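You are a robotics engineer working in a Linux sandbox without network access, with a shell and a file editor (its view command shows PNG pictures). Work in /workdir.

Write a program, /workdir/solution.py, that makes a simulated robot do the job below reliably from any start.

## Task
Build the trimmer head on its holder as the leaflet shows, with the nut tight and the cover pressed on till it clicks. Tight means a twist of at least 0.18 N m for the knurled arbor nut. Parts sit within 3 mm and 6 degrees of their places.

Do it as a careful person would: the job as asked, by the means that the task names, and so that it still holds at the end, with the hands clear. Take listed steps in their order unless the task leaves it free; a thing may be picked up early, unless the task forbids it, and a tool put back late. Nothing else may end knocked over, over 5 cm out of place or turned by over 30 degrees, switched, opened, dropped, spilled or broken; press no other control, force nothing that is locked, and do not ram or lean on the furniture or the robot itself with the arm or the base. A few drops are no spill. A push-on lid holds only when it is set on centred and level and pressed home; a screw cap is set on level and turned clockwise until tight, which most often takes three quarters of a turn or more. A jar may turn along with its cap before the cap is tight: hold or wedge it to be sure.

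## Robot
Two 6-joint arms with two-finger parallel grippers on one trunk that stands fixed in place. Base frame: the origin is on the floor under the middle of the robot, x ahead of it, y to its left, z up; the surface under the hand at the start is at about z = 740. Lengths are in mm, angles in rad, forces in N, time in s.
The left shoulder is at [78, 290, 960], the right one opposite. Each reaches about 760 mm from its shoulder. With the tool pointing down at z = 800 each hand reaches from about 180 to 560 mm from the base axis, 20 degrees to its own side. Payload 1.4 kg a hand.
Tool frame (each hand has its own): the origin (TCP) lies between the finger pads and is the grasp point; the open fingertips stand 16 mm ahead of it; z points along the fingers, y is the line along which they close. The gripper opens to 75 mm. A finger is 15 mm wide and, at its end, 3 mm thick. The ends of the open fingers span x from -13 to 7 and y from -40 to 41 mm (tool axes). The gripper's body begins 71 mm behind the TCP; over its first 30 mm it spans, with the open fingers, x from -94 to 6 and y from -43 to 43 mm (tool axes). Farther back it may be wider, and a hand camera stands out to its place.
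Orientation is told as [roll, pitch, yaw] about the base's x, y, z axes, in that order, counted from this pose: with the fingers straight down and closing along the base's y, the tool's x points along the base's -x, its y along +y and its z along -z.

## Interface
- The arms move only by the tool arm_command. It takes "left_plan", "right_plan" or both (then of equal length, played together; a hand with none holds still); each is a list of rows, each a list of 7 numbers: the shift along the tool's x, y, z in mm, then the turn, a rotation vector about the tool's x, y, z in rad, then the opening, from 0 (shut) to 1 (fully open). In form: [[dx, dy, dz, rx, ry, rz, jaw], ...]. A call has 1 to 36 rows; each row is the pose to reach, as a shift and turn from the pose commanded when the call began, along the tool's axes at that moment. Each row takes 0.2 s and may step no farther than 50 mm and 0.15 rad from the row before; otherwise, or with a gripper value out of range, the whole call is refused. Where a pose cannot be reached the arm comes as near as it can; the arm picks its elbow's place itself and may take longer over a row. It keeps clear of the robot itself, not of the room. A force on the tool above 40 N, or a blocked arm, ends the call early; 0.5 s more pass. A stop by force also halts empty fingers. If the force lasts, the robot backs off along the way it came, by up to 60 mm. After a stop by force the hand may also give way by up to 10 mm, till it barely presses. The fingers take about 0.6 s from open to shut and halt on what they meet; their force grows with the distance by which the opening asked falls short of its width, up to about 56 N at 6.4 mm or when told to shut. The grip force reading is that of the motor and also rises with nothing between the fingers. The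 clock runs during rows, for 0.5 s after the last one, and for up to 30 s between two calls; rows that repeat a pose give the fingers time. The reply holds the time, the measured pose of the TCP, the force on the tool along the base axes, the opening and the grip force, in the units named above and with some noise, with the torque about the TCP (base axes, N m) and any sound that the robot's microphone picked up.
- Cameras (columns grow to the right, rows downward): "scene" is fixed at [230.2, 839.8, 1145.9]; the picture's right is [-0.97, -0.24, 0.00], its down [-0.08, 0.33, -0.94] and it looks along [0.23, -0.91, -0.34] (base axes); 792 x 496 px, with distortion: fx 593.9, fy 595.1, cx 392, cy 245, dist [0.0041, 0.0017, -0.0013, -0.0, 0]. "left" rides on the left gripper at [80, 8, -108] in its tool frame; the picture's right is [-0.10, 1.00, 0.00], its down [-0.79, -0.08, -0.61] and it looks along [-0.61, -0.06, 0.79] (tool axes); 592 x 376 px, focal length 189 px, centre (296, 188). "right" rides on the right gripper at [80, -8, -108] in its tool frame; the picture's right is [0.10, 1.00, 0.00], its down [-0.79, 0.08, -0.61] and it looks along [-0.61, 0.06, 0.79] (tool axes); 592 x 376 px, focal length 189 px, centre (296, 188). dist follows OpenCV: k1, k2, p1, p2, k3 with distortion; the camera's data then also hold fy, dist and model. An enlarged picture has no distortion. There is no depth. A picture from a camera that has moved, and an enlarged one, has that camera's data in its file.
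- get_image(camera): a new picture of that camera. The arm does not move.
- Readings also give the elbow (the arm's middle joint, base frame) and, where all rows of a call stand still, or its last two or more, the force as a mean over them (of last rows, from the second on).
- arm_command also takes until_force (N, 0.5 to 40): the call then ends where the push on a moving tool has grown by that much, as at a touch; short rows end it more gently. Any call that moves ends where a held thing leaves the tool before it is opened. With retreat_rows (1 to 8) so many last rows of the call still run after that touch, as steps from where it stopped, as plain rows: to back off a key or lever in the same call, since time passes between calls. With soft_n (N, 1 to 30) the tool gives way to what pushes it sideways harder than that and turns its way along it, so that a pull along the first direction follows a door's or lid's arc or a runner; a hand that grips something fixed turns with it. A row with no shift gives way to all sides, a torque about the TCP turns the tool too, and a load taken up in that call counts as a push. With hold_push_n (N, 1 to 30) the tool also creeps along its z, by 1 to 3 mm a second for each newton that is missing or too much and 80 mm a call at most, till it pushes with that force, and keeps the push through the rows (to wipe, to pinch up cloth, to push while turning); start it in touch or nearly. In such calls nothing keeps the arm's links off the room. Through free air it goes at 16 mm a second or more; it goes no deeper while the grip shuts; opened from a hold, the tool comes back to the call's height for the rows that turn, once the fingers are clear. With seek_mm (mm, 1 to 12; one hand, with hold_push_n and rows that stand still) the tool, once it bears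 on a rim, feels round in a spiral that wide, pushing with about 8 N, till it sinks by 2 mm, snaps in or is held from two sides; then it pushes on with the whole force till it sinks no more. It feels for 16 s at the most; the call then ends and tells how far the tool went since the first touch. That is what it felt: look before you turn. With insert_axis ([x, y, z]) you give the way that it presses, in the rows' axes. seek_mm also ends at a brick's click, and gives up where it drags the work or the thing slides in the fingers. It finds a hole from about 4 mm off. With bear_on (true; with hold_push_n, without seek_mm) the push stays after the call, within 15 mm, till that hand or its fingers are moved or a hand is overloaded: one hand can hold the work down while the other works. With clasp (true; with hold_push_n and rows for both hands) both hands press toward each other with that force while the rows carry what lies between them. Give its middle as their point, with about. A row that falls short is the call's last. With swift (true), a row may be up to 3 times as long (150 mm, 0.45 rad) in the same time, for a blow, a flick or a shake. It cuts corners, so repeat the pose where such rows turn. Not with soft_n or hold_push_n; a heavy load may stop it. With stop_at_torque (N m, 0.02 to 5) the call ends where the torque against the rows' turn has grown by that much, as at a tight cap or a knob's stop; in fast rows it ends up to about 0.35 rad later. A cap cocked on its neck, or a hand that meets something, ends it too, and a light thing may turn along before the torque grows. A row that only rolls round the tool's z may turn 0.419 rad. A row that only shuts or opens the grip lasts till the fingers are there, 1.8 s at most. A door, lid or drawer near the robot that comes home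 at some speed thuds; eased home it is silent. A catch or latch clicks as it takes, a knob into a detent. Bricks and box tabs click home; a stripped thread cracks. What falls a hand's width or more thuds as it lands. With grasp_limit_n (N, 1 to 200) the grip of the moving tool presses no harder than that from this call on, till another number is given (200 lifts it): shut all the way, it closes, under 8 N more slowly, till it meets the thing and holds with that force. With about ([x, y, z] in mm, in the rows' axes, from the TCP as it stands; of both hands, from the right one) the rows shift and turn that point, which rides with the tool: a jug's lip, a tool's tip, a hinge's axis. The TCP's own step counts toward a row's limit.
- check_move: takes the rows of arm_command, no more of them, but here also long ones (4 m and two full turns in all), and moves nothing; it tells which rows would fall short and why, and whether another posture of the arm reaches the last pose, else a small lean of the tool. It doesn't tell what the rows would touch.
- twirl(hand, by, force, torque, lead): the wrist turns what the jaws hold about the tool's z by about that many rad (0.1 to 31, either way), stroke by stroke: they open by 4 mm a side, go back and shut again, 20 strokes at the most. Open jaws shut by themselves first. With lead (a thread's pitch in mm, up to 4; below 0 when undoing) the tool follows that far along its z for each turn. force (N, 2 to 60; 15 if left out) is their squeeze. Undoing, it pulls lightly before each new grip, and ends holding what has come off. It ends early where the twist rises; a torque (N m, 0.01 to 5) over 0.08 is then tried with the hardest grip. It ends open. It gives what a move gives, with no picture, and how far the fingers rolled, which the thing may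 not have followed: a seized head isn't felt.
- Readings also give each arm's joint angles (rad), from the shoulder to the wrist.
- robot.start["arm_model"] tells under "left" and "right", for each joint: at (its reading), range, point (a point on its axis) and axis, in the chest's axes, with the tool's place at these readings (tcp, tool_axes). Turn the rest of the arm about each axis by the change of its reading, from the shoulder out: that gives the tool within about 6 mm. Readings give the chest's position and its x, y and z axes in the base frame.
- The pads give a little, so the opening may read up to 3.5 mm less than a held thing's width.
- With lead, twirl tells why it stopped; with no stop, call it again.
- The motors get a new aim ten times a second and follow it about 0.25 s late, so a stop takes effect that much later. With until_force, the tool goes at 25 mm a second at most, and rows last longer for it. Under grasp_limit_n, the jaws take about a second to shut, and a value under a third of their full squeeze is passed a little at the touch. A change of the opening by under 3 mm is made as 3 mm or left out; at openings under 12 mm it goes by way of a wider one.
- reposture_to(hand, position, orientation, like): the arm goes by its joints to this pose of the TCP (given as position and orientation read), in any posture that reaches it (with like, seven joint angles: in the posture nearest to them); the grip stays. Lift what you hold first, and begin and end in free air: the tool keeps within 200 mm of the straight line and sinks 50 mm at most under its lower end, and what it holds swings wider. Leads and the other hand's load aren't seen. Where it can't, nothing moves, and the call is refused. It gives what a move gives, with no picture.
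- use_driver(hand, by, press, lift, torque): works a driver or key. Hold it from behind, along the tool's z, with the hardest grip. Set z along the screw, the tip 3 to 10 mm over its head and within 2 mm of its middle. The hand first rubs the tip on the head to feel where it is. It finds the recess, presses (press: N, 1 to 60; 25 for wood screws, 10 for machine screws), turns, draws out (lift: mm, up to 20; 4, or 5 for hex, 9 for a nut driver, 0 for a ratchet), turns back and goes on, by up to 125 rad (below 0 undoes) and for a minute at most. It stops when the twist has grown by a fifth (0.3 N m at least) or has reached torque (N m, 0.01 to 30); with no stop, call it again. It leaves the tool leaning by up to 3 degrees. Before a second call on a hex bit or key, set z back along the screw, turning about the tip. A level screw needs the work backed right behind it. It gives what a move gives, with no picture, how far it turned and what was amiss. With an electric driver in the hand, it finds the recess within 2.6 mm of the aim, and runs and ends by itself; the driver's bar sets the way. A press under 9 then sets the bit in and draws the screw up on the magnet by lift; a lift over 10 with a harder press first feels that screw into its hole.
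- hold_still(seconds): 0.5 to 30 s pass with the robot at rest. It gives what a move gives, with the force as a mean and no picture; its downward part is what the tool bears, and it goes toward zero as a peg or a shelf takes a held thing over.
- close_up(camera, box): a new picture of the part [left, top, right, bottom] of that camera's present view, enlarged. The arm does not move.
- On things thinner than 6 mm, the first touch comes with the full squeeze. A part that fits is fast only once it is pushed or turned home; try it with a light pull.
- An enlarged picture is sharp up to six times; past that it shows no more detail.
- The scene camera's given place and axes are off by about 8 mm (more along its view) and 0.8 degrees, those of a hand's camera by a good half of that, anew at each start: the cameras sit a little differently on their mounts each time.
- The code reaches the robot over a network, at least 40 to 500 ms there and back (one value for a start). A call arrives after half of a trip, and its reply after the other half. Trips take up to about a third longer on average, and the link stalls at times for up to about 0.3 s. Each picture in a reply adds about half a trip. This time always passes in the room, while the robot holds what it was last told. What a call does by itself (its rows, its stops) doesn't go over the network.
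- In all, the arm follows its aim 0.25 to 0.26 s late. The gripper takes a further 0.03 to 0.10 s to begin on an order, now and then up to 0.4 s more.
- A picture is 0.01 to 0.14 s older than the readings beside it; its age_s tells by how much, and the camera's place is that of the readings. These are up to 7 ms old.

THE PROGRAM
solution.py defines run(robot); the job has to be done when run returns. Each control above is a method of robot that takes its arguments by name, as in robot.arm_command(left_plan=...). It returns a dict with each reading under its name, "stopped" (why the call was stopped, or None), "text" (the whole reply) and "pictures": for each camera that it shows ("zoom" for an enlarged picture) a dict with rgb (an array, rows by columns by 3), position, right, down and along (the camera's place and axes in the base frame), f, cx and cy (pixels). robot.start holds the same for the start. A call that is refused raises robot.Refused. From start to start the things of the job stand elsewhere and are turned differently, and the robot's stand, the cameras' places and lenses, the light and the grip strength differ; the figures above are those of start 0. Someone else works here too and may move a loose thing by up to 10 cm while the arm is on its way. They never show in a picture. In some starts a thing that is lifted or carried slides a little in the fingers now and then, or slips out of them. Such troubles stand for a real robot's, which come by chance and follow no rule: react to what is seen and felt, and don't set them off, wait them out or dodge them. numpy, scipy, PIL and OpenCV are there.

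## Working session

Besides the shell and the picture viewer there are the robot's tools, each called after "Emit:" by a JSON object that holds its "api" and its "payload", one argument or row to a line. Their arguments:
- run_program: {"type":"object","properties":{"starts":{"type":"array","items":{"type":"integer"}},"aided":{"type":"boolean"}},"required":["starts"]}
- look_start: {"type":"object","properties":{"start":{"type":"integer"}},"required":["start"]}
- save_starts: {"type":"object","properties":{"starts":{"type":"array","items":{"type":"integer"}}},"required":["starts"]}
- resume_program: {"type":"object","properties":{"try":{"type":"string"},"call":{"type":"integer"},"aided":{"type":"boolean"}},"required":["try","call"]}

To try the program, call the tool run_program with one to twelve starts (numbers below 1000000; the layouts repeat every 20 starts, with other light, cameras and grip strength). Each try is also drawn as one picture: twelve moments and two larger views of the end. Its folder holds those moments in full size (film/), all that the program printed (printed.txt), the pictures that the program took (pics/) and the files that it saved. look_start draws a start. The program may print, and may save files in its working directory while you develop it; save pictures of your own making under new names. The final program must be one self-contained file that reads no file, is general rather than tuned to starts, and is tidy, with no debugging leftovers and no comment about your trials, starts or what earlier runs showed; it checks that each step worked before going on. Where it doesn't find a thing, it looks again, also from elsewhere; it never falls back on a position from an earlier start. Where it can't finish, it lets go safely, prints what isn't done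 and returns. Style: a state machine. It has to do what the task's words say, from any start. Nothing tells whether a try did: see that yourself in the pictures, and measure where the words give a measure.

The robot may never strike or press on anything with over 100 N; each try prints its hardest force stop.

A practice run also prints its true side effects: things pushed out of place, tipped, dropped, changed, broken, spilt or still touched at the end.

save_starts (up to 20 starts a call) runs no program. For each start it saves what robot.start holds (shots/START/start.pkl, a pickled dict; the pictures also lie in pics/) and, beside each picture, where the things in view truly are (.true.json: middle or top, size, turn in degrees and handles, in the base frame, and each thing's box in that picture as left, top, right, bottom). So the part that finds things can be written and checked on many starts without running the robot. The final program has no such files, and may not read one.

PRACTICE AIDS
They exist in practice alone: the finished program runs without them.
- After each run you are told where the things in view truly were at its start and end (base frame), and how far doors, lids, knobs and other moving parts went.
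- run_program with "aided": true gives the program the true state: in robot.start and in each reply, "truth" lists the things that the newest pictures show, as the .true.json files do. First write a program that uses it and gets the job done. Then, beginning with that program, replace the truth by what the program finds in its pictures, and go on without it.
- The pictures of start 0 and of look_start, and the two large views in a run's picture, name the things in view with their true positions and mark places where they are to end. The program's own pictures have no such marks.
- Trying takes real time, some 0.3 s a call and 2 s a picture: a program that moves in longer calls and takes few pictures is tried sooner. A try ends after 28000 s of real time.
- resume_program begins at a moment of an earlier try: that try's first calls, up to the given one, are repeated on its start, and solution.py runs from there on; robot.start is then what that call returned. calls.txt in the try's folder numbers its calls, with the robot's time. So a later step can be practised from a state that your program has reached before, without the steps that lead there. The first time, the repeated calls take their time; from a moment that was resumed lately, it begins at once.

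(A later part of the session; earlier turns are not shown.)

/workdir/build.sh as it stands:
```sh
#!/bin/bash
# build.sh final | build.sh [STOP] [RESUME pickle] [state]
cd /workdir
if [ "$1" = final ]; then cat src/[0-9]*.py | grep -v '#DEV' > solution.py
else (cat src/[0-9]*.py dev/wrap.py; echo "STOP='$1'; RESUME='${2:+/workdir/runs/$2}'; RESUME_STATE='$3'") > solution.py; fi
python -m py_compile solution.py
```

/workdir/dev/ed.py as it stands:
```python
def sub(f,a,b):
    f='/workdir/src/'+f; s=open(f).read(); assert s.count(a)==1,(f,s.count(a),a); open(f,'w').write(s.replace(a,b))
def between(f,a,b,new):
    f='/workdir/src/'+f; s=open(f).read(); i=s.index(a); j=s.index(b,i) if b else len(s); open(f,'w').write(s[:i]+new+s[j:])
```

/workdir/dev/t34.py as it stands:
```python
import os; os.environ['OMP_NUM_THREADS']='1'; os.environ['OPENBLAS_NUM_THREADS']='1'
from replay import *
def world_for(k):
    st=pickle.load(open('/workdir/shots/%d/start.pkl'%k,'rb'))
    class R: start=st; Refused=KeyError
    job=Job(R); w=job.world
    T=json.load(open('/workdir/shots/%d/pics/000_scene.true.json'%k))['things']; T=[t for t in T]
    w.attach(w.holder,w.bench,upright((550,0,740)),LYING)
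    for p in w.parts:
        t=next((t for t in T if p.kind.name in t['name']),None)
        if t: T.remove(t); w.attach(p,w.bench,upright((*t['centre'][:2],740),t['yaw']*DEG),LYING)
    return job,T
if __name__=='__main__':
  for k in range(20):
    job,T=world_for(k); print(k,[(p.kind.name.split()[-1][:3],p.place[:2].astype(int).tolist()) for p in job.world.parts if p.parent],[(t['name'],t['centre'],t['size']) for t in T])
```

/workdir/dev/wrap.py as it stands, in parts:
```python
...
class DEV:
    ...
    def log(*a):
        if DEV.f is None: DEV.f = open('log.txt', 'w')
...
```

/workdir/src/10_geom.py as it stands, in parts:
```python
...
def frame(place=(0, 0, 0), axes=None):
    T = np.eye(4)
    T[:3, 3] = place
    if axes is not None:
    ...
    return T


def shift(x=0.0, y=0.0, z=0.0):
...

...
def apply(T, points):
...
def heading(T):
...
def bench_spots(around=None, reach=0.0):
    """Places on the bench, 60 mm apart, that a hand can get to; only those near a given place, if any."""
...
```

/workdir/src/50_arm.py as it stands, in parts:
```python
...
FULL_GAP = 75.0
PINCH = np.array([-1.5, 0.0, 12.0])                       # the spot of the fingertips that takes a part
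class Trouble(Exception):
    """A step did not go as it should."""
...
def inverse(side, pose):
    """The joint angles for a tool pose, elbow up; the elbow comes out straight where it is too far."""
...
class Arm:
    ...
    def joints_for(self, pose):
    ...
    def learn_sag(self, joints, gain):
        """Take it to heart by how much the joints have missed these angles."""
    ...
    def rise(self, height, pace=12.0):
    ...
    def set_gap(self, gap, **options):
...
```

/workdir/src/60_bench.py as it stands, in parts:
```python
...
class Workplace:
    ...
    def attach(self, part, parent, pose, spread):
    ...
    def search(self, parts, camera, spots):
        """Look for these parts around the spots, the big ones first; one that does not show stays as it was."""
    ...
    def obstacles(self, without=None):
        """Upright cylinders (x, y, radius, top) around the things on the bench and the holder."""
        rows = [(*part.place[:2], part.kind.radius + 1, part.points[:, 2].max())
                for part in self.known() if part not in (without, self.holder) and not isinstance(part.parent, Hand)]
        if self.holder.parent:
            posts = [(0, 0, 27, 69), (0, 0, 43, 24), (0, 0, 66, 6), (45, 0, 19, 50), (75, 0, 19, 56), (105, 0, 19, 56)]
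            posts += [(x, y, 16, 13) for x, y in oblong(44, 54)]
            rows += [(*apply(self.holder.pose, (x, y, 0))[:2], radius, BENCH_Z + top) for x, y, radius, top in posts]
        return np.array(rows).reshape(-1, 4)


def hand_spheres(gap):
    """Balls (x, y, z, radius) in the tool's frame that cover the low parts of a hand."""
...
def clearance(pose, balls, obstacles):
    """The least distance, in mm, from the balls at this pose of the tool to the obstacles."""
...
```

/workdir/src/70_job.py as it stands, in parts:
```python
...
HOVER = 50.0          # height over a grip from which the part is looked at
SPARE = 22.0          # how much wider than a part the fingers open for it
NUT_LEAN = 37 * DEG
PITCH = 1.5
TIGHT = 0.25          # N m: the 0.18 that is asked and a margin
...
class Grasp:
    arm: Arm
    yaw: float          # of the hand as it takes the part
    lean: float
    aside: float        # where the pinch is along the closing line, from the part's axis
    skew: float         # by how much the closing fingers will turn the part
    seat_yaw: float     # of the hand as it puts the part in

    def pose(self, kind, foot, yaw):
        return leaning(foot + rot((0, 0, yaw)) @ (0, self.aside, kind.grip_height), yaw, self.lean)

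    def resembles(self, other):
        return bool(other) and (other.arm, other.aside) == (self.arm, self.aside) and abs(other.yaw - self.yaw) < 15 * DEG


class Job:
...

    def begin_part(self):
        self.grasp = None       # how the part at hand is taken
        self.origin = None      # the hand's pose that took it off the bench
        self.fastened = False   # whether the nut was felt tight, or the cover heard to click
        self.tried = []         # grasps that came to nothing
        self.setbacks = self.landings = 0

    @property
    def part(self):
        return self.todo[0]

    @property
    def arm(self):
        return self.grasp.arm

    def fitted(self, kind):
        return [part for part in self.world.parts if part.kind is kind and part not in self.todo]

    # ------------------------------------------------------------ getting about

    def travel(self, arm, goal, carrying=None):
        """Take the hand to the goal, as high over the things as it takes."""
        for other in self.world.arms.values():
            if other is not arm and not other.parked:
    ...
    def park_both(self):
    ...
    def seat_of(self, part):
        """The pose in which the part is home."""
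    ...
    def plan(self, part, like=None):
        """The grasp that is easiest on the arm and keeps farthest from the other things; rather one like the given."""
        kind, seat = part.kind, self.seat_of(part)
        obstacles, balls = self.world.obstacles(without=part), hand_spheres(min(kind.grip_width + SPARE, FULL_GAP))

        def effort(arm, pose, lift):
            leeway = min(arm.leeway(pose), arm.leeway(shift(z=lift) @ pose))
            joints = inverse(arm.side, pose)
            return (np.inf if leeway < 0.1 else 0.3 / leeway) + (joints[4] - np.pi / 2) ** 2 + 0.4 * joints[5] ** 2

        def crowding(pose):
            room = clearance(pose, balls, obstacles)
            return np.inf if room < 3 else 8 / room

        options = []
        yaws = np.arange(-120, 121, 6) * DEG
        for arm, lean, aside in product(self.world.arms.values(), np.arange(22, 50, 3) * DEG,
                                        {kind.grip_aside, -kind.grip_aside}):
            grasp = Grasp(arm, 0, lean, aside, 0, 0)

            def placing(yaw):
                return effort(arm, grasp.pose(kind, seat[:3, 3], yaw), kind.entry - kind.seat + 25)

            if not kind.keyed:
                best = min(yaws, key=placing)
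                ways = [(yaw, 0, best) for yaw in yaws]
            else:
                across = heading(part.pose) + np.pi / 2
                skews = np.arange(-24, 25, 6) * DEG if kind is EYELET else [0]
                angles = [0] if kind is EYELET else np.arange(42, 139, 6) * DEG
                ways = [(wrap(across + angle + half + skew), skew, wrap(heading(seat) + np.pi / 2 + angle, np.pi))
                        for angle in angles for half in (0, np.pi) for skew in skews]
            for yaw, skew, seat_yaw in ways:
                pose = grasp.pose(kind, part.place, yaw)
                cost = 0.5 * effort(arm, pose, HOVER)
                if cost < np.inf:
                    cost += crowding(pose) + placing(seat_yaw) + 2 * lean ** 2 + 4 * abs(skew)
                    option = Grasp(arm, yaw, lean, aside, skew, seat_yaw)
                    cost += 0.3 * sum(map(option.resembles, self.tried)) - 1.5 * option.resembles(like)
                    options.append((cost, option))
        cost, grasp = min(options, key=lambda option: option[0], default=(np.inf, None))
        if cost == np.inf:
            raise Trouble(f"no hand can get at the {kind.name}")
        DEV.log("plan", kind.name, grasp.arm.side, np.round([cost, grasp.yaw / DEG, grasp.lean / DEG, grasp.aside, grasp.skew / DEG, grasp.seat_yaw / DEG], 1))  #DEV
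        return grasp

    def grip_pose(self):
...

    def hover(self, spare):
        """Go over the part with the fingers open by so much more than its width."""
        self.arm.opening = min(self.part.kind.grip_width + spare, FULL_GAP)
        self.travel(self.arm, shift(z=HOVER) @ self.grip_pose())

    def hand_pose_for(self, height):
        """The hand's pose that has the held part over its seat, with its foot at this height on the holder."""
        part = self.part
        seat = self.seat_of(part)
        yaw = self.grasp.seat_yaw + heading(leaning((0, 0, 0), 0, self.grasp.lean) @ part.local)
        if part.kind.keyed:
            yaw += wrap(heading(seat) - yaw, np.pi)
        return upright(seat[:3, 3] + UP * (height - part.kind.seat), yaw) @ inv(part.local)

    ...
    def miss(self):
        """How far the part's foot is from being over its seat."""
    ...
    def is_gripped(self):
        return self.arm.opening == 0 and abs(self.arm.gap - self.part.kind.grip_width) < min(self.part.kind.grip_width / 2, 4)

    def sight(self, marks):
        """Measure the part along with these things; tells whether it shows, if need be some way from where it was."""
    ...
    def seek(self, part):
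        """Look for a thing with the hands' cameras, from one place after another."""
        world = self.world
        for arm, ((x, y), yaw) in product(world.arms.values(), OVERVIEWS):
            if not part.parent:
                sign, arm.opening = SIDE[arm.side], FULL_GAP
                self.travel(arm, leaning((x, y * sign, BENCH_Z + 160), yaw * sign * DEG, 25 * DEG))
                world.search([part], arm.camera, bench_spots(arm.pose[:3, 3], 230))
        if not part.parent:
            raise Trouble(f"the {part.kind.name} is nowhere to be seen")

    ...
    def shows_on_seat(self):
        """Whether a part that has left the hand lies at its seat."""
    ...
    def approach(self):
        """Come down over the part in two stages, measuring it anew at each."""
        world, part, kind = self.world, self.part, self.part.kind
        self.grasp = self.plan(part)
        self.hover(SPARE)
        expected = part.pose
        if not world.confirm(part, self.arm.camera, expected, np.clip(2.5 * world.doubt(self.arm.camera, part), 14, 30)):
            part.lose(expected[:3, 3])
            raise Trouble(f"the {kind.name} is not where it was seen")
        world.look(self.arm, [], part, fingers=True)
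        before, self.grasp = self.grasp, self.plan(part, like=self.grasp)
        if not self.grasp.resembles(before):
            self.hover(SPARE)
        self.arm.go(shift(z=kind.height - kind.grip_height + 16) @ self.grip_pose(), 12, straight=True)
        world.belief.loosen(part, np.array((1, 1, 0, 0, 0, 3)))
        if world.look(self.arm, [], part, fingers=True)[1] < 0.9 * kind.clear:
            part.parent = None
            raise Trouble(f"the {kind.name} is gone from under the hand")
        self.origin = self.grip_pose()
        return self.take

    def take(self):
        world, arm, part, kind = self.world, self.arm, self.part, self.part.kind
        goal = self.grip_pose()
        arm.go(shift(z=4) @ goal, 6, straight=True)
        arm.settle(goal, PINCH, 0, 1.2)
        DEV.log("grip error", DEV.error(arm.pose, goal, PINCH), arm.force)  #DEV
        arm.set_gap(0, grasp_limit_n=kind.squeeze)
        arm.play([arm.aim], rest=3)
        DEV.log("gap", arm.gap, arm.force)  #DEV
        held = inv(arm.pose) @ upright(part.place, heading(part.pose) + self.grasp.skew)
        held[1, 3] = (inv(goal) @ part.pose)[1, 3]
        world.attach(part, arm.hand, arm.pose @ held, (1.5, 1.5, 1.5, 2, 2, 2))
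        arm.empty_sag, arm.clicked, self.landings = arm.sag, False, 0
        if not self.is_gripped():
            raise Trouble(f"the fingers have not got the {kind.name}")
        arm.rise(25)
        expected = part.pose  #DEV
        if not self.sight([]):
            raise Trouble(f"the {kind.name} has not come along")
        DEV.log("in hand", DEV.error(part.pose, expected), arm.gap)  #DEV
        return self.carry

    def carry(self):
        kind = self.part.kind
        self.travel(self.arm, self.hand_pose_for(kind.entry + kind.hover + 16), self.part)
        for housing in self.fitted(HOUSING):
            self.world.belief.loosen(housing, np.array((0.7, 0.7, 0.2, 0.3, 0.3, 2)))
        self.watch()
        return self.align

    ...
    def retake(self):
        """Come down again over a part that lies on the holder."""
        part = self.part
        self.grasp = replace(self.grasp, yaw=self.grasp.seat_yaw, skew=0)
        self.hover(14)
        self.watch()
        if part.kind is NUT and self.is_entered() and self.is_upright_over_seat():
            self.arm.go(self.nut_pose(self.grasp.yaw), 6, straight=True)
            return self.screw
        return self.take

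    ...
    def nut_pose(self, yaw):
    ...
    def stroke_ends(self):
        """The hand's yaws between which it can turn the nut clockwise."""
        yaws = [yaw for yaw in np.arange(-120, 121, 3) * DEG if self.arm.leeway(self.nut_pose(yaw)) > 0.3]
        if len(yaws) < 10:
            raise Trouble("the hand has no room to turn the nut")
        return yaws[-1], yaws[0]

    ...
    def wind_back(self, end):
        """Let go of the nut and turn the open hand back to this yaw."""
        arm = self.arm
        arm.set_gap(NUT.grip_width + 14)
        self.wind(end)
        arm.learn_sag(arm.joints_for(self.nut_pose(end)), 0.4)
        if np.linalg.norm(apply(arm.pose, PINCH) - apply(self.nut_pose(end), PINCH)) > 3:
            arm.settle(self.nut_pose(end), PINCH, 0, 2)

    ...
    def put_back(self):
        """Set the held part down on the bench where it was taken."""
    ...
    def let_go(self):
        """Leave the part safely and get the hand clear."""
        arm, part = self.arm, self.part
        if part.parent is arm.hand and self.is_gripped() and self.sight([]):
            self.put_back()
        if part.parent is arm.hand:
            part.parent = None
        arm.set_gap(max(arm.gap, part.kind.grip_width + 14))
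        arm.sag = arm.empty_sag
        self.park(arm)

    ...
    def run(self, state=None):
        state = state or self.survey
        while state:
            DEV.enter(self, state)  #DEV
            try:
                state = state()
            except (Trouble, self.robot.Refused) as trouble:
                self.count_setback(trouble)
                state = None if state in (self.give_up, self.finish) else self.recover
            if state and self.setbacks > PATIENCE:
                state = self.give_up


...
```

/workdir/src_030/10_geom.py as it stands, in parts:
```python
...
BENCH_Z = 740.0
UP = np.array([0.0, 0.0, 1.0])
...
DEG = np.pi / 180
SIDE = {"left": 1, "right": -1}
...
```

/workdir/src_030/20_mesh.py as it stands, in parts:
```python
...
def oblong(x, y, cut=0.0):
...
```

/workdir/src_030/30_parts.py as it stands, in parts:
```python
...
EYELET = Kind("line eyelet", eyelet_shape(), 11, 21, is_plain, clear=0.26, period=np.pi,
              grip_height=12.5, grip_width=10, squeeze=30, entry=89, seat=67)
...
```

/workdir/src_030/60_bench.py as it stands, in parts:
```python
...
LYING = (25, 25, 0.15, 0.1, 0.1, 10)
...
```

```bash
cd /workdir && cat > /tmp/e5.py <<'EOF'
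from ed import *
F='70_job.py'
sub(F,'NUT_LEAN = 37 * DEG\n','SKEW = 20 * DEG       # most by which the closing fingers are trusted to turn an eyelet\nNUT_LEAN = 37 * DEG\n')
sub(F,'''    skew: float         # by how much the closing fingers will turn the part
''','''    skew: float         # by how much the fingers are turned against the part's faces
''')
sub(F,'''    def pose(self, kind, foot, yaw):''','''    @property
    def square(self):
        """Whether the part can be fitted from this grasp, and not just moved."""
        return abs(self.skew) < SKEW

    def opening(self, kind):
        return min(kind.grip_width + SPARE + 8 * min(abs(self.skew), 1), FULL_GAP)

    def pose(self, kind, foot, yaw):''')
sub(F,'''        self.origin = None      # the hand's pose that took it off the bench
''','''        self.origin = None      # the hand's pose that took it off the bench
        self.lost_over_seat = False
''')
between(F,'        obstacles, balls = self.world.obstacles(without=part)','        options = []','''        obstacles = self.world.obstacles(without=part)

        def effort(arm, pose, lift):
            leeway = min(arm.leeway(pose), arm.leeway(shift(z=lift) @ pose))
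            joints = inverse(arm.side, pose)
            return (np.inf if leeway < 0.1 else 0.3 / leeway) + (joints[4] - np.pi / 2) ** 2 + 0.4 * joints[5] ** 2

        def crowding(pose, gap):
            room = clearance(pose, hand_spheres(gap), obstacles)
            return np.inf if room < 1 else 16 / room

''')
sub(F,'np.arange(-24, 25, 6) * DEG if kind is EYELET','np.arange(-90, 90, 6) * DEG if kind is EYELET')
sub(F,'''                    cost += crowding(pose) + placing(seat_yaw) + 2 * lean ** 2 + 4 * abs(skew)
                    option = Grasp(arm, yaw, lean, aside, skew, seat_yaw)
''','''                    option = Grasp(arm, yaw, lean, aside, skew, seat_yaw)
                    cost += crowding(pose, option.opening(kind)) + placing(seat_yaw) + 2 * lean ** 2
                    cost += 4 * abs(skew) if option.square else 4 + abs(np.sin(2 * skew))
''')
between(F,'    def hover(self, spare):','    def hand_pose_for','''    def hover(self, gap):
        """Go over the part with the fingers this far apart."""
        self.arm.opening = min(gap, FULL_GAP)
        self.travel(self.arm, shift(z=HOVER) @ self.grip_pose())

''')
sub(F,'''        self.grasp = self.plan(part)
        self.hover(SPARE)
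''','''        self.grasp = self.plan(part)
        self.hover(self.grasp.opening(kind))
''')
sub(F,'''        if not self.grasp.resembles(before):
            self.hover(SPARE)
''','''        if not self.grasp.resembles(before):
            self.hover(self.grasp.opening(kind))
        self.arm.opening = self.grasp.opening(kind)
''')
sub(F,'        self.hover(14)\n','        self.hover(part.kind.grip_width + 14)\n')
sub(F,'''        return self.arm.opening == 0 and abs(self.arm.gap - self.part.kind.grip_width) < min(self.part.kind.grip_width / 2, 4)
''','''        width = self.part.kind.grip_width
        widest = width if self.grasp.square else 2 * self.part.kind.radius
        return self.arm.opening == 0 and max(width / 2, width - 4) < self.arm.gap < widest + 4
''')
sub(F,'heading(part.pose) + self.grasp.skew)','heading(part.pose) + self.grasp.skew * self.grasp.square)')
sub(F,'''        arm.rise(25)
        expected = part.pose  #DEV
''','''        arm.rise(25)
        if not self.grasp.square:
            return self.move_aside
        expected = part.pose  #DEV
''')
sub(F,'''    def carry(self):''','''    def move_aside(self):
        """Set a part that could only be taken askew down where a hand has room to take it squarely."""
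        arm, start = self.arm, apply(self.origin, PINCH) * (1, 1, 0) + UP * BENCH_Z
        obstacles = self.world.obstacles()

        def awkwardness(spot):
            room = np.min(np.linalg.norm(obstacles[:, :2] - spot[:2], axis=1) - obstacles[:, 2])
            reachable = arm.leeway(frame(spot - start) @ self.origin) > 0.25
            return np.hypot(spot[0] - 470, spot[1] - 200 * SIDE[arm.side]) + 10 * max(60 - room, 0) + 1000 * (not reachable)

        self.origin = frame(min(bench_spots(), key=awkwardness) - start) @ self.origin
        self.put_back()
        if not self.is_gripped():
            self.part.parent = None
            raise Trouble(f"the {self.part.kind.name} has left the hand")
        arm.set_gap(arm.gap + 16)
        self.setbacks += 1
        return self.approach

    def carry(self):''')
sub(F,'''        if not part.parent:
            self.park_both()
            world.search(self.todo, world.scene, bench_spots())
        if not part.parent and self.origin is not None and self.shows_on_seat():
            return self.check
''','''        if not part.parent and self.lost_over_seat and self.shows_on_seat():
            return self.check
        if not part.parent:
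            self.park_both()
            world.search(self.todo, world.scene, bench_spots())
''')
sub(F,'''        if not part.parent:
            raise Trouble(f"the {part.kind.name} is nowhere to be seen")''','''        if not part.parent:
            part.refuted.clear()
            raise Trouble(f"the {part.kind.name} is nowhere to be seen")''')
sub(F,'''        if part.parent is arm.hand and self.is_gripped() and self.sight([]):
            self.put_back()
        if part.parent is arm.hand:
            part.parent = None
''','''        if part.parent is arm.hand and self.is_gripped():
            self.sight([])
            self.put_back()
        elif part.parent is arm.hand:
            self.lost_over_seat, part.parent = self.miss() < 70, None
''')
sub(F,'''        arm.learn_sag(arm.joints_for(self.nut_pose(end)), 0.4)''','''        arm.learn_sag(arm.joints_for(self.nut_pose(end)), 0.2)''')
sub(F,'self.arm.leeway(self.nut_pose(yaw)) > 0.3]','self.arm.leeway(self.nut_pose(yaw)) > 0.33]')
sub(F,'''            except (Trouble, self.robot.Refused) as trouble:
''','''            except (Trouble, self.robot.Refused, ValueError) as trouble:
                DEV.log(traceback.format_exc() if isinstance(trouble, ValueError) else "")  #DEV
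''')
sub(F,'''        self.origin = self.grip_pose()
        return self.take''','''        self.origin, self.lost_over_seat = self.grip_pose(), False
        return self.take''')
EOF
PYTHONPATH=dev python /tmp/e5.py; cd dev; cat > t38.py <<'EOF'
from t34 import *
for k in range(20):
    job,_=world_for(k); w=job.world; row=[]; t0=time.time()
    for p in w.parts:
        try:
            g=job.plan(p); room=clearance(g.pose(p.kind,p.place,g.yaw),hand_spheres(g.opening(p.kind)),w.obstacles(without=p))
            row.append('%s%s%d/%d%s r%d'%(p.kind.name.split()[-1][:3],g.arm.side[0].upper(),round(g.yaw/DEG),round(g.lean/DEG),' SK%d'%round(g.skew/DEG) if g.skew else '',room))
        except Trouble as e: row.append('FAIL')
        w.attach(p,w.holder,job.seat_of(p),LYING); job.todo.remove(p)
    print(k,' | '.join(row),'%.0fs'%(time.time()-t0))
EOF
python t38.py
```

```text
0 cupL-30/28 r43 | houL-8/28 r80 | nutL-54/34 r39 | eyeL22/40 r50 | eyeL-2/40 SK-18 r20 | sprR0/31 r27 | spoR0/34 r97 | covR0/34 r100 2s
1 cupL-36/28 r69 | houL-15/28 r56 | nutL-54/34 r37 | eyeL-10/40 r81 | eyeL26/28 r38 | sprR12/34 r38 | spoR6/34 r100 | covR0/37 r100 2s
2 cupR60/34 r57 | houL-52/28 r100 | nutL-48/31 r61 | eyeL-16/40 r51 | eyeL-11/31 r14 | sprR0/31 r31 | spoR12/34 r78 | covR0/34 r100 2s
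3 cupR42/31 r60 | houL-44/28 r57 | nutR42/31 r62 | eyeL-9/40 r71 | eyeL22/28 r36 | sprR18/37 r21 | spoR-6/34 r79 | covR0/34 r100 2s
4 cupR48/31 r72 | houL-27/28 r100 | nutR-36/31 r25 | eyeL-3/40 r22 | eyeL-22/31 r8 | sprR36/34 r20 | spoR6/34 r100 | covR6/34 r99 2s
5 cupR48/28 r58 | houL-55/28 r74 | nutR6/34 r21 | eyeL-3/40 r54 | eyeL-1/28 r41 | sprR-6/31 r19 | spoR6/34 r78 | covR6/34 r100 2s
6 cupR42/28 r45 | houL-66/28 r95 | nutR30/31 r61 | eyeL27/37 r19 | eyeL34/28 r38 | sprR6/37 r30 | spoR6/34 r100 | covR6/34 r100 2s
7 cupL-12/28 r21 | houL-52/34 r98 | nutL-48/31 r37 | eyeL25/40 r53 | eyeL32/31 r27 | sprL-60/37 r27 | spoR6/34 r100 | covR0/34 r100 2s
8 cupR48/31 r75 | houL-31/28 r72 | nutR6/31 r37 | eyeL-22/40 r42 | eyeL-22/28 r57 | sprR36/34 r33 | spoR-6/34 r95 | covR0/34 r100 2s
9 cupL-6/28 r51 | houL-50/28 r86 | nutR12/43 r20 | eyeL21/40 r36 | eyeL-38/31 r30 | sprR0/31 r13 | spoR0/34 r72 | covR6/34 r100 2s
10 cupR66/31 r67 | houL-19/28 r98 | nutR6/31 r49 | eyeR29/40 r31 | eyeL-24/34 r11 | sprR0/31 r19 | spoR0/34 r70 | covR0/34 r100 2s
11 cupR36/31 r46 | houL6/31 r88 | nutL-54/31 r84 | eyeR-11/34 r28 | eyeL14/28 r50 | sprR-12/31 r50 | spoR6/34 r100 | covR0/40 r100 2s
12 cupL6/28 r49 | houL-37/28 r73 | nutR0/31 r29 | eyeR15/43 r51 | eyeL32/28 r50 | sprR18/31 r14 | spoR12/34 r100 | covR0/37 r100 2s
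13 cupL-42/25 r29 | houL-65/28 r100 | nutR18/40 r19 | eyeR-10/43 r23 | eyeL-7/31 r14 | sprR-24/31 r28 | spoR-6/34 r71 | covR0/34 r100 2s
14 cupR36/31 r21 | houL-56/28 r78 | nutL-42/31 r45 | eyeL-54/40 SK-90 r13 | eyeL-21/28 r43 | sprR42/31 r42 | spoR0/34 r100 | covR0/34 r100 2s
15 cupL-18/28 r26 | houL-7/28 r100 | nutR24/31 r26 | eyeL-64/43 SK-78 r1 | eyeL-34/37 r14 | sprL-48/31 r51 | spoR6/34 r79 | covR0/34 r100 2s
16 cupL-12/28 r43 | houL-36/28 r83 | nutR24/31 r36 | eyeL16/40 r23 | eyeL30/28 r17 | sprR12/31 r36 | spoR0/34 r56 | covR-6/34 r100 2s
17 cupR60/31 r33 | houL-8/28 r86 | nutL-54/34 r25 | eyeR49/28 r32 | eyeL11/28 r20 | sprR12/28 r17 | spoR6/34 r87 | covR-6/34 r100 2s
18 cupL-48/31 r33 | houL-65/28 r100 | nutR24/31 r68 | eyeL-15/43 r19 | eyeL22/28 r24 | sprR-6/31 r40 | spoR0/34 r99 | covR0/34 r100 2s
19 cupL-54/28 r42 | houL-16/28 r86 | nutL-66/31 r59 | eyeR33/37 r30 | eyeL-4/34 r30 | sprR6/31 r32 | spoR-6/34 r73 | covR0/34 r100 2s
```

```bash
cd /workdir && cat > /tmp/e6.py <<'EOF'
from ed import *
F='70_job.py'
sub(F,'SPARE + 8 * min','SPARE + 5 * min')
sub(F,'''                    cost += crowding(pose, option.opening(kind)) + placing(seat_yaw) + 2 * lean ** 2
                    cost += 4 * abs(skew) if option.square else 4 + abs(np.sin(2 * skew))
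''','''                    cost += crowding(pose, option.opening(kind)) + 2 * lean ** 2
                    cost += placing(seat_yaw) + 4 * abs(skew) if option.square else 6 + abs(np.sin(2 * skew))
''')
EOF
PYTHONPATH=dev python /tmp/e6.py; cd dev; python t38.py | grep SK; cd ..; ./build.sh
```

```text
0 cupL-30/28 r43 | houL-8/28 r80 | nutL-54/34 r39 | eyeL22/40 r50 | eyeL-2/40 SK-18 r20 | sprR0/31 r27 | spoR0/34 r97 | covR0/34 r100 2s
14 cupR36/31 r21 | houL-56/28 r78 | nutL-42/31 r45 | eyeL-54/31 SK-90 r12 | eyeL-21/28 r43 | sprR42/31 r42 | spoR0/34 r100 | covR0/34 r100 2s
15 cupL-18/28 r26 | houL-7/28 r100 | nutR24/31 r26 | eyeL-64/43 SK-78 r3 | eyeL-34/37 r14 | sprL-48/31 r51 | spoR6/34 r79 | covR0/34 r100 2s
```

```bash
cd /workdir/dev; cat > t39.py <<'EOF'
from t34 import *
job,_=world_for(15); w=job.world
for p in w.parts[:3]: w.attach(p,w.holder,job.seat_of(p),LYING); job.todo.remove(p)
p=job.part; obs=w.obstacles(without=p)
for arm in w.arms.values():
  for yaw in range(-78,79,6):
    row=[]
    for lean in range(22,56,6):
        T=Grasp(arm,0,lean*DEG,0,0,0).pose(EYELET,p.place,yaw*DEG); lee=min(arm.leeway(T),arm.leeway(shift(z=50)@T))
        b=hand_spheres(37); c=apply(T,b[:,:3])[:,None]; D=np.maximum(np.linalg.norm(c[...,:2]-obs[:,:2],axis=2)-obs[:,2],c[...,2]-obs[:,3])-b[:,3:]
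        i,j=np.unravel_index(D.argmin(),D.shape)
        row.append('%.2f/%3.0f b%02d o%02d'%(lee,D.min(),i,j) if lee>0.1 else ' '*16)
    if ''.join(row).strip() and (arm.side=='left' and yaw<-10): print(arm.side[0],'%4d'%yaw,*row)
print(obs.round())
EOF
python t39.py
```

```text
l  -78                                                                                      0.22/  3 b03 o13
l  -72                                                                     0.28/  3 b03 o13 0.51/  3 b03 o13
l  -66                                                    0.20/  3 b03 o13 0.50/  3 b03 o13 0.68/  3 b03 o13
l  -60                                                    0.39/  3 b05 o13 0.64/  3 b05 o13 0.81/  3 b05 o13
l  -54                                   0.11/  2 b05 o13 0.51/  1 b05 o13 0.74/  1 b05 o13 0.90/  1 b05 o13
l  -48                                   0.27/  2 b05 o13 0.60/  1 b05 o13 0.81/  0 b05 o13 0.93/ -0 b05 o13
l  -42                                   0.36/  2 b05 o13 0.66/  1 b05 o13 0.87/  0 b05 o13 0.95/ -1 b05 o13
l  -36                                   0.41/  2 b05 o13 0.71/  1 b05 o13 0.91/  0 b05 o13 0.96/ -1 b05 o13
l  -30                                   0.45/  2 b05 o13 0.73/  1 b05 o13 0.94/  0 b05 o13 0.97/ -1 b05 o13
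l  -24                                   0.46/  2 b05 o13 0.75/  1 b05 o13 0.95/  0 b05 o13 0.98/ -1 b05 o13
l  -18                                   0.46/  2 b18 o01 0.75/  1 b18 o01 0.95/  1 b05 o13 0.98/  1 b05 o13
l  -12                                   0.44/ -1 b18 o01 0.73/ -4 b18 o01 0.93/ -5 b18 o01 0.97/ -5 b18 o01
[[ 550.    0.   29.  791.]
 [ 550.    0.   49.  829.]
 [ 550.    0.   15.  818.]
 [ 457.   47.   12.  761.]
 [ 403.  -60.   12.  764.]
 [ 404. -249.   40.  800.]
 [ 559. -286.   56.  761.]
 [ 550.    0.   27.  809.]
 [ 550.    0.   43.  764.]
 [ 550.    0.   66.  746.]
 [ 595.    0.   19.  790.]
 [ 625.    0.   19.  796.]
 [ 655.    0.   19.  796.]
 [ 594.   54.   16.  753.]
 [ 506.   54.   16.  753.]
 [ 506.  -54.   16.  753.]
 [ 594.  -54.   16.  753.]]
```

```bash
cd /workdir && cat > /tmp/e7.py <<'EOF'
from ed import *
sub('60_bench.py','posts += [(x, y, 16, 13) for x, y in oblong(44, 54)]','posts += [(x, y, *size) for x, y in oblong(44, 54) for size in ((7, 13), (16, 6))]')
EOF
PYTHONPATH=dev python /tmp/e7.py; cd dev; python t38.py | grep SK; cd ..; ./build.sh; du -sh runs; df -h /workdir | tail -1
```

```text
0 cupL-30/28 r43 | houL-8/28 r80 | nutL-54/34 r39 | eyeL22/40 r50 | eyeL-2/40 SK-18 r20 | sprR0/31 r27 | spoR0/34 r97 | covR0/34 r100 2s
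14 cupR36/31 r21 | houL-56/28 r78 | nutL-42/31 r45 | eyeL-54/31 SK-90 r15 | eyeL-21/28 r43 | sprR36/31 r43 | spoR0/34 r100 | covR0/34 r100 2s
15 cupL-18/28 r26 | houL-7/28 r100 | nutR24/31 r26 | eyeL-28/34 SK-42 r7 | eyeL-34/37 r15 | sprL-48/31 r51 | spoR6/34 r79 | covR0/34 r100 2s
2.3G	runs
/dev/vda        252G  3.7G   78G   5% /
```

Emit:
{"api": "run_program", "payload": {
  "starts": [43,48,55,56,57,58,59,60,74,75]
}}

```text
start 43: the program ran to its end; ended at 974 s after 561 calls; force stops 0; side effects: none; picture: runs/031_start43/film.png
truly, at the start (base frame, mm): guard cup middle [376.0, 86.0, 746.0], turned -98.0 degrees; spool housing middle [492.0, 307.0, 759.0], turned -92.0 degrees; line eyelet middle [481.0, 178.0, 751.0], turned -99.0 degrees; line eyelet middle [589.0, 141.0, 751.0], turned -68.0 degrees; spool spring middle [451.0, -39.0, 752.0], turned -123.0 degrees; wound spool middle [465.0, -288.0, 771.0], turned -110.0 degrees; knurled arbor nut middle [391.0, -112.0, 751.0], turned -121.0 degrees; spool cover middle [613.0, -312.0, 750.0], turned -62.0 degrees
truly, at the end (base frame, mm): guard cup middle [550.0, 0.0, 784.0], turned -116.0 degrees; spool housing middle [550.0, 0.0, 810.0], turned -89.0 degrees; line eyelet middle [551.0, -45.0, 818.0], turned -89.0 degrees; line eyelet middle [549.0, 45.0, 818.0], turned -89.0 degrees; spool spring middle [549.0, 0.0, 823.0], turned -116.0 degrees; wound spool middle [549.0, 0.0, 831.0], turned -74.0 degrees; knurled arbor nut middle [550.0, 0.0, 806.0], turned -133.0 degrees; spool cover middle [550.0, 0.0, 833.0], turned -33.0 degrees
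the trimmer head is built

start 48: the program ran to its end; ended at 920 s after 501 calls; force stops 0; side effects: none; picture: runs/031_start48/film.png
truly, at the start (base frame, mm): guard cup middle [347.0, 98.0, 746.0], turned -118.0 degrees; spool housing middle [401.0, 288.0, 759.0], turned -73.0 degrees; line eyelet middle [463.0, 179.0, 751.0], turned -112.0 degrees; line eyelet middle [531.0, 168.0, 751.0], turned -112.0 degrees; spool spring middle [454.0, -80.0, 752.0], turned -59.0 degrees; wound spool middle [438.0, -281.0, 771.0], turned -110.0 degrees; knurled arbor nut middle [394.0, -84.0, 751.0], turned -99.0 degrees; spool cover middle [602.0, -321.0, 750.0], turned -120.0 degrees
truly, at the end (base frame, mm): guard cup middle [550.0, 0.0, 784.0], turned -140.0 degrees; spool housing middle [550.0, 0.0, 810.0], turned -91.0 degrees; line eyelet middle [550.0, -45.0, 818.0], turned -91.0 degrees; line eyelet middle [551.0, 45.0, 818.0], turned -91.0 degrees; spool spring middle [551.0, 0.0, 823.0], turned -59.0 degrees; wound spool middle [550.0, -1.0, 831.0], turned -71.0 degrees; knurled arbor nut middle [550.0, 0.0, 806.0], turned -69.0 degrees; spool cover middle [550.0, 0.0, 833.0], turned -83.0 degrees
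the trimmer head is built

start 55: the program ran to its end; ended at 1128 s after 571 calls; force stops 0; side effects: none; picture: runs/031_start55/film.png
truly, at the start (base frame, mm): guard cup middle [471.0, 155.0, 746.0], turned -63.0 degrees; spool housing middle [528.0, 281.0, 759.0], turned -49.0 degrees; line eyelet middle [633.0, 74.0, 751.0], turned -76.0 degrees; line eyelet middle [457.0, 47.0, 751.0], turned -124.0 degrees; spool spring middle [403.0, -60.0, 752.0], turned -52.0 degrees; wound spool middle [404.0, -249.0, 771.0], turned -52.0 degrees; knurled arbor nut middle [475.0, -124.0, 751.0], turned -87.0 degrees; spool cover middle [559.0, -286.0, 750.0], turned -78.0 degrees
truly, at the end (base frame, mm): guard cup middle [549.0, 0.0, 784.0], turned -76.0 degrees; spool housing middle [550.0, 0.0, 810.0], turned -88.0 degrees; line eyelet middle [551.0, -46.0, 818.0], turned -88.0 degrees; line eyelet middle [549.0, 45.0, 818.0], turned -88.0 degrees; spool spring middle [549.0, -1.0, 823.0], turned -41.0 degrees; wound spool middle [549.0, -1.0, 831.0], turned -22.0 degrees; knurled arbor nut middle [550.0, 0.0, 806.0], turned -71.0 degrees; spool cover middle [550.0, 0.0, 833.0], turned -47.0 degrees
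setback: the fingers have not got the line eyelet
the trimmer head is built

start 56: the program ran to its end; ended at 1321 s after 617 calls; force stops 0; side effects: none; picture: runs/031_start56/film.png
truly, at the start (base frame, mm): guard cup middle [425.0, 69.0, 746.0], turned -124.0 degrees; spool housing middle [445.0, 237.0, 759.0], turned -84.0 degrees; line eyelet middle [566.0, 157.0, 751.0], turned -74.0 degrees; line eyelet middle [510.0, 121.0, 751.0], turned -60.0 degrees; spool spring middle [497.0, -144.0, 752.0], turned -120.0 degrees; wound spool middle [470.0, -282.0, 771.0], turned -74.0 degrees; knurled arbor nut middle [431.0, -60.0, 751.0], turned -126.0 degrees; spool cover middle [594.0, -339.0, 750.0], turned -97.0 degrees
truly, at the end (base frame, mm): guard cup middle [550.0, 0.0, 784.0], turned -155.0 degrees; spool housing middle [550.0, 0.0, 810.0], turned -90.0 degrees; line eyelet middle [550.0, -44.0, 818.0], turned -90.0 degrees; line eyelet middle [551.0, 45.0, 818.0], turned -91.0 degrees; spool spring middle [550.0, 0.0, 823.0], turned -91.0 degrees; wound spool middle [550.0, 0.0, 831.0], turned -45.0 degrees; knurled arbor nut middle [550.0, 0.0, 806.0], turned -129.0 degrees; spool cover middle [550.0, 0.0, 833.0], turned -62.0 degrees
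setback: stopped in row 5 (left hand): the held thing left the tool; the commanded pose is now the measured one
setback: the guard cup is not where it was seen
setback: the guard cup is not where it should be
the trimmer head is built

start 57: the program ran to its end; ended at 985 s after 547 calls; force stops 0; side effects: none; picture: runs/031_start57/film.png
truly, at the start (base frame, mm): guard cup middle [458.0, 147.0, 746.0], turned -72.0 degrees; spool housing middle [503.0, 304.0, 759.0], turned -50.0 degrees; line eyelet middle [431.0, 85.0, 751.0], turned -41.0 degrees; line eyelet middle [574.0, 122.0, 751.0], turned -79.0 degrees; spool spring middle [569.0, -116.0, 752.0], turned -99.0 degrees; wound spool middle [439.0, -229.0, 771.0], turned -125.0 degrees; knurled arbor nut middle [459.0, -124.0, 751.0], turned -101.0 degrees; spool cover middle [591.0, -338.0, 750.0], turned -107.0 degrees
truly, at the end (base frame, mm): guard cup middle [549.0, 0.0, 784.0], turned -104.0 degrees; spool housing middle [550.0, 0.0, 810.0], turned -88.0 degrees; line eyelet middle [548.0, 45.0, 818.0], turned -88.0 degrees; line eyelet middle [551.0, -45.0, 818.0], turned -88.0 degrees; wound spool middle [550.0, 0.0, 831.0], turned -107.0 degrees; knurled arbor nut middle [550.0, 0.0, 806.0], turned -75.0 degrees; spool cover middle [550.0, 0.0, 833.0], turned -74.0 degrees
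the trimmer head is built

start 58: the program ran to its end; ended at 1212 s after 618 calls; force stops 0; side effects: none; picture: runs/031_start58/film.png
truly, at the start (base frame, mm): guard cup middle [469.0, 146.0, 746.0], turned -119.0 degrees; spool housing middle [565.0, 352.0, 759.0], turned -113.0 degrees; line eyelet middle [464.0, 58.0, 751.0], turned -105.0 degrees; line eyelet middle [541.0, 125.0, 751.0], turned -68.0 degrees; spool spring middle [512.0, -176.0, 752.0], turned -118.0 degrees; wound spool middle [450.0, -296.0, 771.0], turned -108.0 degrees; knurled arbor nut middle [408.0, -97.0, 751.0], turned -70.0 degrees; spool cover middle [624.0, -329.0, 750.0], turned -110.0 degrees
truly, at the end (base frame, mm): guard cup middle [550.0, 0.0, 784.0], turned -125.0 degrees; spool housing middle [550.0, 0.0, 810.0], turned -88.0 degrees; line eyelet middle [552.0, -46.0, 818.0], turned -88.0 degrees; line eyelet middle [548.0, 45.0, 818.0], turned -88.0 degrees; spool spring middle [549.0, 0.0, 823.0], turned -83.0 degrees; wound spool middle [550.0, 0.0, 831.0], turned -77.0 degrees; knurled arbor nut middle [550.0, 0.0, 806.0], turned -69.0 degrees; spool cover middle [550.0, 0.0, 833.0], turned -78.0 degrees
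setback: the spool housing is not where it was seen
setback: the line eyelet is not where it was seen
the trimmer head is built

start 59: the program ran to its end; ended at 1007 s after 547 calls; force stops 0; side effects: none; picture: runs/031_start59/film.png
truly, at the start (base frame, mm): guard cup middle [396.0, 69.0, 746.0], turned -97.0 degrees; spool housing middle [390.0, 273.0, 759.0], turned -64.0 degrees; line eyelet middle [499.0, 136.0, 751.0], turned -57.0 degrees; line eyelet middle [428.0, 15.0, 751.0], turned -94.0 degrees; spool spring middle [613.0, -156.0, 752.0], turned -118.0 degrees; wound spool middle [411.0, -254.0, 771.0], turned -97.0 degrees; knurled arbor nut middle [365.0, -112.0, 751.0], turned -67.0 degrees; spool cover middle [552.0, -278.0, 750.0], turned -108.0 degrees
truly, at the end (base frame, mm): guard cup middle [549.0, 0.0, 784.0], turned -74.0 degrees; spool housing middle [550.0, 0.0, 810.0], turned -88.0 degrees; line eyelet middle [548.0, 45.0, 818.0], turned -88.0 degrees; line eyelet middle [551.0, -45.0, 818.0], turned -88.0 degrees; wound spool middle [550.0, 0.0, 831.0], turned -66.0 degrees; knurled arbor nut middle [550.0, 0.0, 806.0], turned -38.0 degrees; spool cover middle [550.0, 0.0, 833.0], turned -77.0 degrees
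the trimmer head is built

start 60: the program ran to its end; ended at 904 s after 530 calls; force stops 0; side effects: none; picture: runs/031_start60/film.png
truly, at the start (base frame, mm): guard cup middle [448.0, 108.0, 746.0], turned -91.0 degrees; spool housing middle [482.0, 333.0, 759.0], turned -50.0 degrees; line eyelet middle [545.0, 173.0, 751.0], turned -68.0 degrees; line eyelet middle [665.0, 86.0, 751.0], turned -74.0 degrees; spool spring middle [521.0, -133.0, 752.0], turned -92.0 degrees; wound spool middle [449.0, -283.0, 771.0], turned -116.0 degrees; knurled arbor nut middle [415.0, -178.0, 751.0], turned -53.0 degrees; spool cover middle [615.0, -283.0, 750.0], turned -111.0 degrees
truly, at the end (base frame, mm): guard cup middle [550.0, 0.0, 784.0], turned -92.0 degrees; spool housing middle [550.0, 0.0, 810.0], turned -88.0 degrees; line eyelet middle [548.0, 45.0, 818.0], turned -88.0 degrees; line eyelet middle [552.0, -45.0, 818.0], turned -88.0 degrees; spool spring middle [550.0, 0.0, 823.0], turned -63.0 degrees; wound spool middle [549.0, 0.0, 831.0], turned -116.0 degrees; knurled arbor nut middle [550.0, 0.0, 806.0], turned -25.0 degrees; spool cover middle [550.0, 0.0, 833.0], turned -80.0 degrees
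setback: stopped in row 5 (right hand): the held thing left the tool; the commanded pose is now the measured one
the trimmer head is built

start 74: the program ran to its end; ended at 979 s after 522 calls; force stops 0; side effects: none; picture: runs/031_start74/film.png
truly, at the start (base frame, mm): guard cup middle [435.0, 71.0, 746.0], turned -95.0 degrees; spool housing middle [512.0, 280.0, 759.0], turned -104.0 degrees; line eyelet middle [613.0, 104.0, 751.0], turned -54.0 degrees; line eyelet middle [453.0, 125.0, 751.0], turned -111.0 degrees; spool spring middle [474.0, -133.0, 752.0], turned -91.0 degrees; wound spool middle [452.0, -297.0, 771.0], turned -84.0 degrees; knurled arbor nut middle [408.0, -65.0, 751.0], turned -109.0 degrees; spool cover middle [661.0, -278.0, 750.0], turned -74.0 degrees
truly, at the end (base frame, mm): guard cup middle [549.0, -1.0, 784.0], turned -103.0 degrees; spool housing middle [550.0, 0.0, 810.0], turned -88.0 degrees; line eyelet middle [548.0, 45.0, 818.0], turned -88.0 degrees; line eyelet middle [551.0, -45.0, 818.0], turned -88.0 degrees; spool spring middle [550.0, 0.0, 823.0], turned -91.0 degrees; wound spool middle [550.0, 0.0, 831.0], turned -53.0 degrees; knurled arbor nut middle [550.0, 0.0, 806.0], turned -95.0 degrees; spool cover middle [550.0, 0.0, 833.0], turned -44.0 degrees
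the trimmer head is built

start 75: the program ran to its end; ended at 1213 s after 657 calls; force stops 0; side effects: none; picture: runs/031_start75/film.png
truly, at the start (base frame, mm): guard cup middle [471.0, 155.0, 746.0], turned -63.0 degrees; spool housing middle [528.0, 281.0, 759.0], turned -49.0 degrees; line eyelet middle [633.0, 74.0, 751.0], turned -76.0 degrees; line eyelet middle [457.0, 47.0, 751.0], turned -124.0 degrees; spool spring middle [403.0, -60.0, 752.0], turned -52.0 degrees; wound spool middle [404.0, -249.0, 771.0], turned -52.0 degrees; knurled arbor nut middle [475.0, -124.0, 751.0], turned -87.0 degrees; spool cover middle [559.0, -286.0, 750.0], turned -78.0 degrees
truly, at the end (base frame, mm): guard cup middle [549.0, 0.0, 784.0], turned -72.0 degrees; spool housing middle [550.0, 0.0, 810.0], turned -88.0 degrees; line eyelet middle [551.0, -46.0, 818.0], turned -88.0 degrees; line eyelet middle [549.0, 45.0, 818.0], turned -88.0 degrees; spool spring middle [549.0, -1.0, 823.0], turned -43.0 degrees; wound spool middle [550.0, 0.0, 831.0], turned -23.0 degrees; knurled arbor nut middle [550.0, 0.0, 806.0], turned -76.0 degrees; spool cover middle [550.0, 0.0, 833.0], turned -46.0 degrees
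setback: the spool housing does not go in
setback: stopped in row 4 (left hand): the held thing left the tool; the commanded pose is now the measured one
the trimmer head is built
```

```bash
cd /workdir && python dev/summ.py 031 | cut -c1-170; echo; grep -n -B14 -A16 "SETBACK" runs/031_start55/log.txt | grep -v "guess\|candid" | cut -c1-140
```

```text
start43 cal(68) cup(62)w@37.9 hous(67)w@51.1 nut(495)w@55.2 eyel(57)@67.2 eyel(52)w@67.0 spri(51)w@71.6 spoo(53)@59.7 cove(63)wppp@82.0
    wind [-1.8 -2.7 -2.7] [6.6 4.6 3.7] tq [0.23, 0.25, 0.02, 0.38, 0.3]
start48 cal(71) cup(90)ww@38.0 hous(59)w@50.9 nut(364)ww@54.6 eyel(70)w@66.9 eyel(57)w@67.1 spri(59)ww@71.4 spoo(62)w@59.7 cove(82)wwpppp@81.9
    wind [-8.6 -4.2 -7. ] [1.5 3.3 3.7] tq [0.15, 0.37, 0.28, 0.14, 0.38]
start55 cal(76) cup(63)w@38.0 hous(67)@51.0 nut(456)wLww@55.1 eyel(180)RwLw@67.1 eyel(55)@67.1 spri(79)w@70.4 spoo(64)w@59.6 cove(81)wppp@82.0
    wind [-2.1 -2.2 -2.6] [6.7 2.9 3.9] tq [0.16, 0.4, 0.23, 0.15, 0.3]
     [310 693s] SETBACK the fingers have not got the line eyelet
start56 cal(79) cup(304)RRwwR@37.9 hous(98)w@50.9 nut(479)w@55.1 eyel(66)@66.9 eyel(63)@67.0 spri(75)@71.2 spoo(76)@59.6 cove(74)ppp@82.0
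    wind [-3.1 -3.1 -5.6] [5.9 5.2 4.2] tq [0.32, 0.21, 0.39]
     [48 100s] SETBACK stopped in row 5 (left hand): the held thing left the tool; the commanded pose is now the measured one
     [68 155s] SETBACK the guard cup is not where it was seen
     [125 288s] SETBACK the guard cup is not where it should be
start57 cal(69) cup(81)w@38.0 hous(78)@50.9 nut(425)ww@55.2 eyel(45)@67.1 eyel(91)w@67.2 spri(49)w@72.0 spoo(58)w@59.7 cove(83)wwppp@82.0
    wind [-1.7 -4.6 -4. ] [5.2 2.6 4.2] tq [0.26, 0.21, 0.46, 0.38]
start58 cal(77) cup(74)@38.1 hous(131)R@51.1 nut(508)ww@55.2 eyel(113)Rw@67.2 eyel(80)wL@67.2 spri(69)@71.7 spoo(76)@59.7 cove(77)wppp@82.0
    wind [-2.1 -2.4 -1.5] [7.3 3.6 5.4] tq [0.09, 0.39, 0.29, 0.12, 0.35]
     [85 159s] SETBACK the spool housing is not where it was seen
     [367 798s] SETBACK the line eyelet is not where it was seen
start59 cal(72) cup(57)@38.0 hous(63)@51.0 nut(441)w@55.0 eyel(54)@67.1 eyel(109)wLw@67.0 spri(62)@70.9 spoo(58)@59.7 cove(84)wwppp@82.0
    wind [-1.6 -4.8 -3. ] [4.  2.9 4. ] tq [0.01, 0.02, 0.18, 0.29, 0.49]
start60 cal(70) cup(68)w@38.0 hous(45)@51.0 nut(342)w@55.0 eyel(71)w@67.1 eyel(60)@67.0 spri(58)w@71.6 spoo(103)Rw@59.6 cove(79)wwppp@81.9
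    wind [-0.4 -5.4 -1.3] [8.2 2.1 4.4] tq [0.33, 0.27, 0.13, 0.41, 0.38]
     [425 745s] SETBACK stopped in row 5 (right hand): the held thing left the tool; the commanded pose is now the measured one
start74 cal(74) cup(80)w@38.1 hous(69)@50.9 nut(372)w@55.0 eyel(59)w@67.0 eyel(84)@67.0 spri(93)ww@71.5 spoo(61)@59.8 cove(80)ppp@82.0
    wind [-1.3 -4.6 -3.4] [7.2 1.8 1.8] tq [0.07, 0.39, 0.26, 0.05, 0.4]
start75 cal(70) cup(61)@38.0 hous(247)wLwLwLwLwLwLRw@50.9 nut(471)ww@55.1 eyel(90)Rw@67.2 eyel(48)@66.9 spri(74)w@70.9 spoo(68)w@59.6 cove(77)wppp@81.9
    wind [-1.9 -2.9 -2. ] [5.5 4.4 5.4] tq [0.05, 0.33, 0.27, 0.08, 0.38]
     [177 297s] SETBACK the spool housing does not go in
     [436 874s] SETBACK stopped in row 4 (left hand): the held thing left the tool; the commanded pose is now the measured one

260-[301 678s]   v052 confirmed l:eyel 100
261-[303 678s]   v053 x1 l:eyel 42 | s:eyel 42,f 40,f 52
262-[303 678s] plan line eyelet left [  8.9 -27.9  34.    0.  -42.    0.3]
263-[306 682s]   v054 x1 l:eyel 41 | s:eyel 41,f 40,f 69
264-[306 682s] == take:eyelet
265-[308 690s]    settle 1 h -0.2 [-0.27  0.84] [ 0.01 -2.16 -0.94  0.02 -0.36  0.1 ]
266-[308 690s] grip error [-0.3  0.9 -0.2  0.   0.2  0.1] [-2.9  0.3 -1.2]
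267-[310 693s] gap 0.0 [ 2.57 -0.82 -0.04]
268-[310 693s] 
269:[310 693s] SETBACK the fingers have not got the line eyelet
270-[310 693s] == recover:eyelet
271-[314 702s] == find:eyelet
274-[320 702s]   v055 confirmed s:spoo 100
277-[321 702s]   v056 confirmed s:cove 100
284-[322 702s]   v057 confirmed s:spri 100
```

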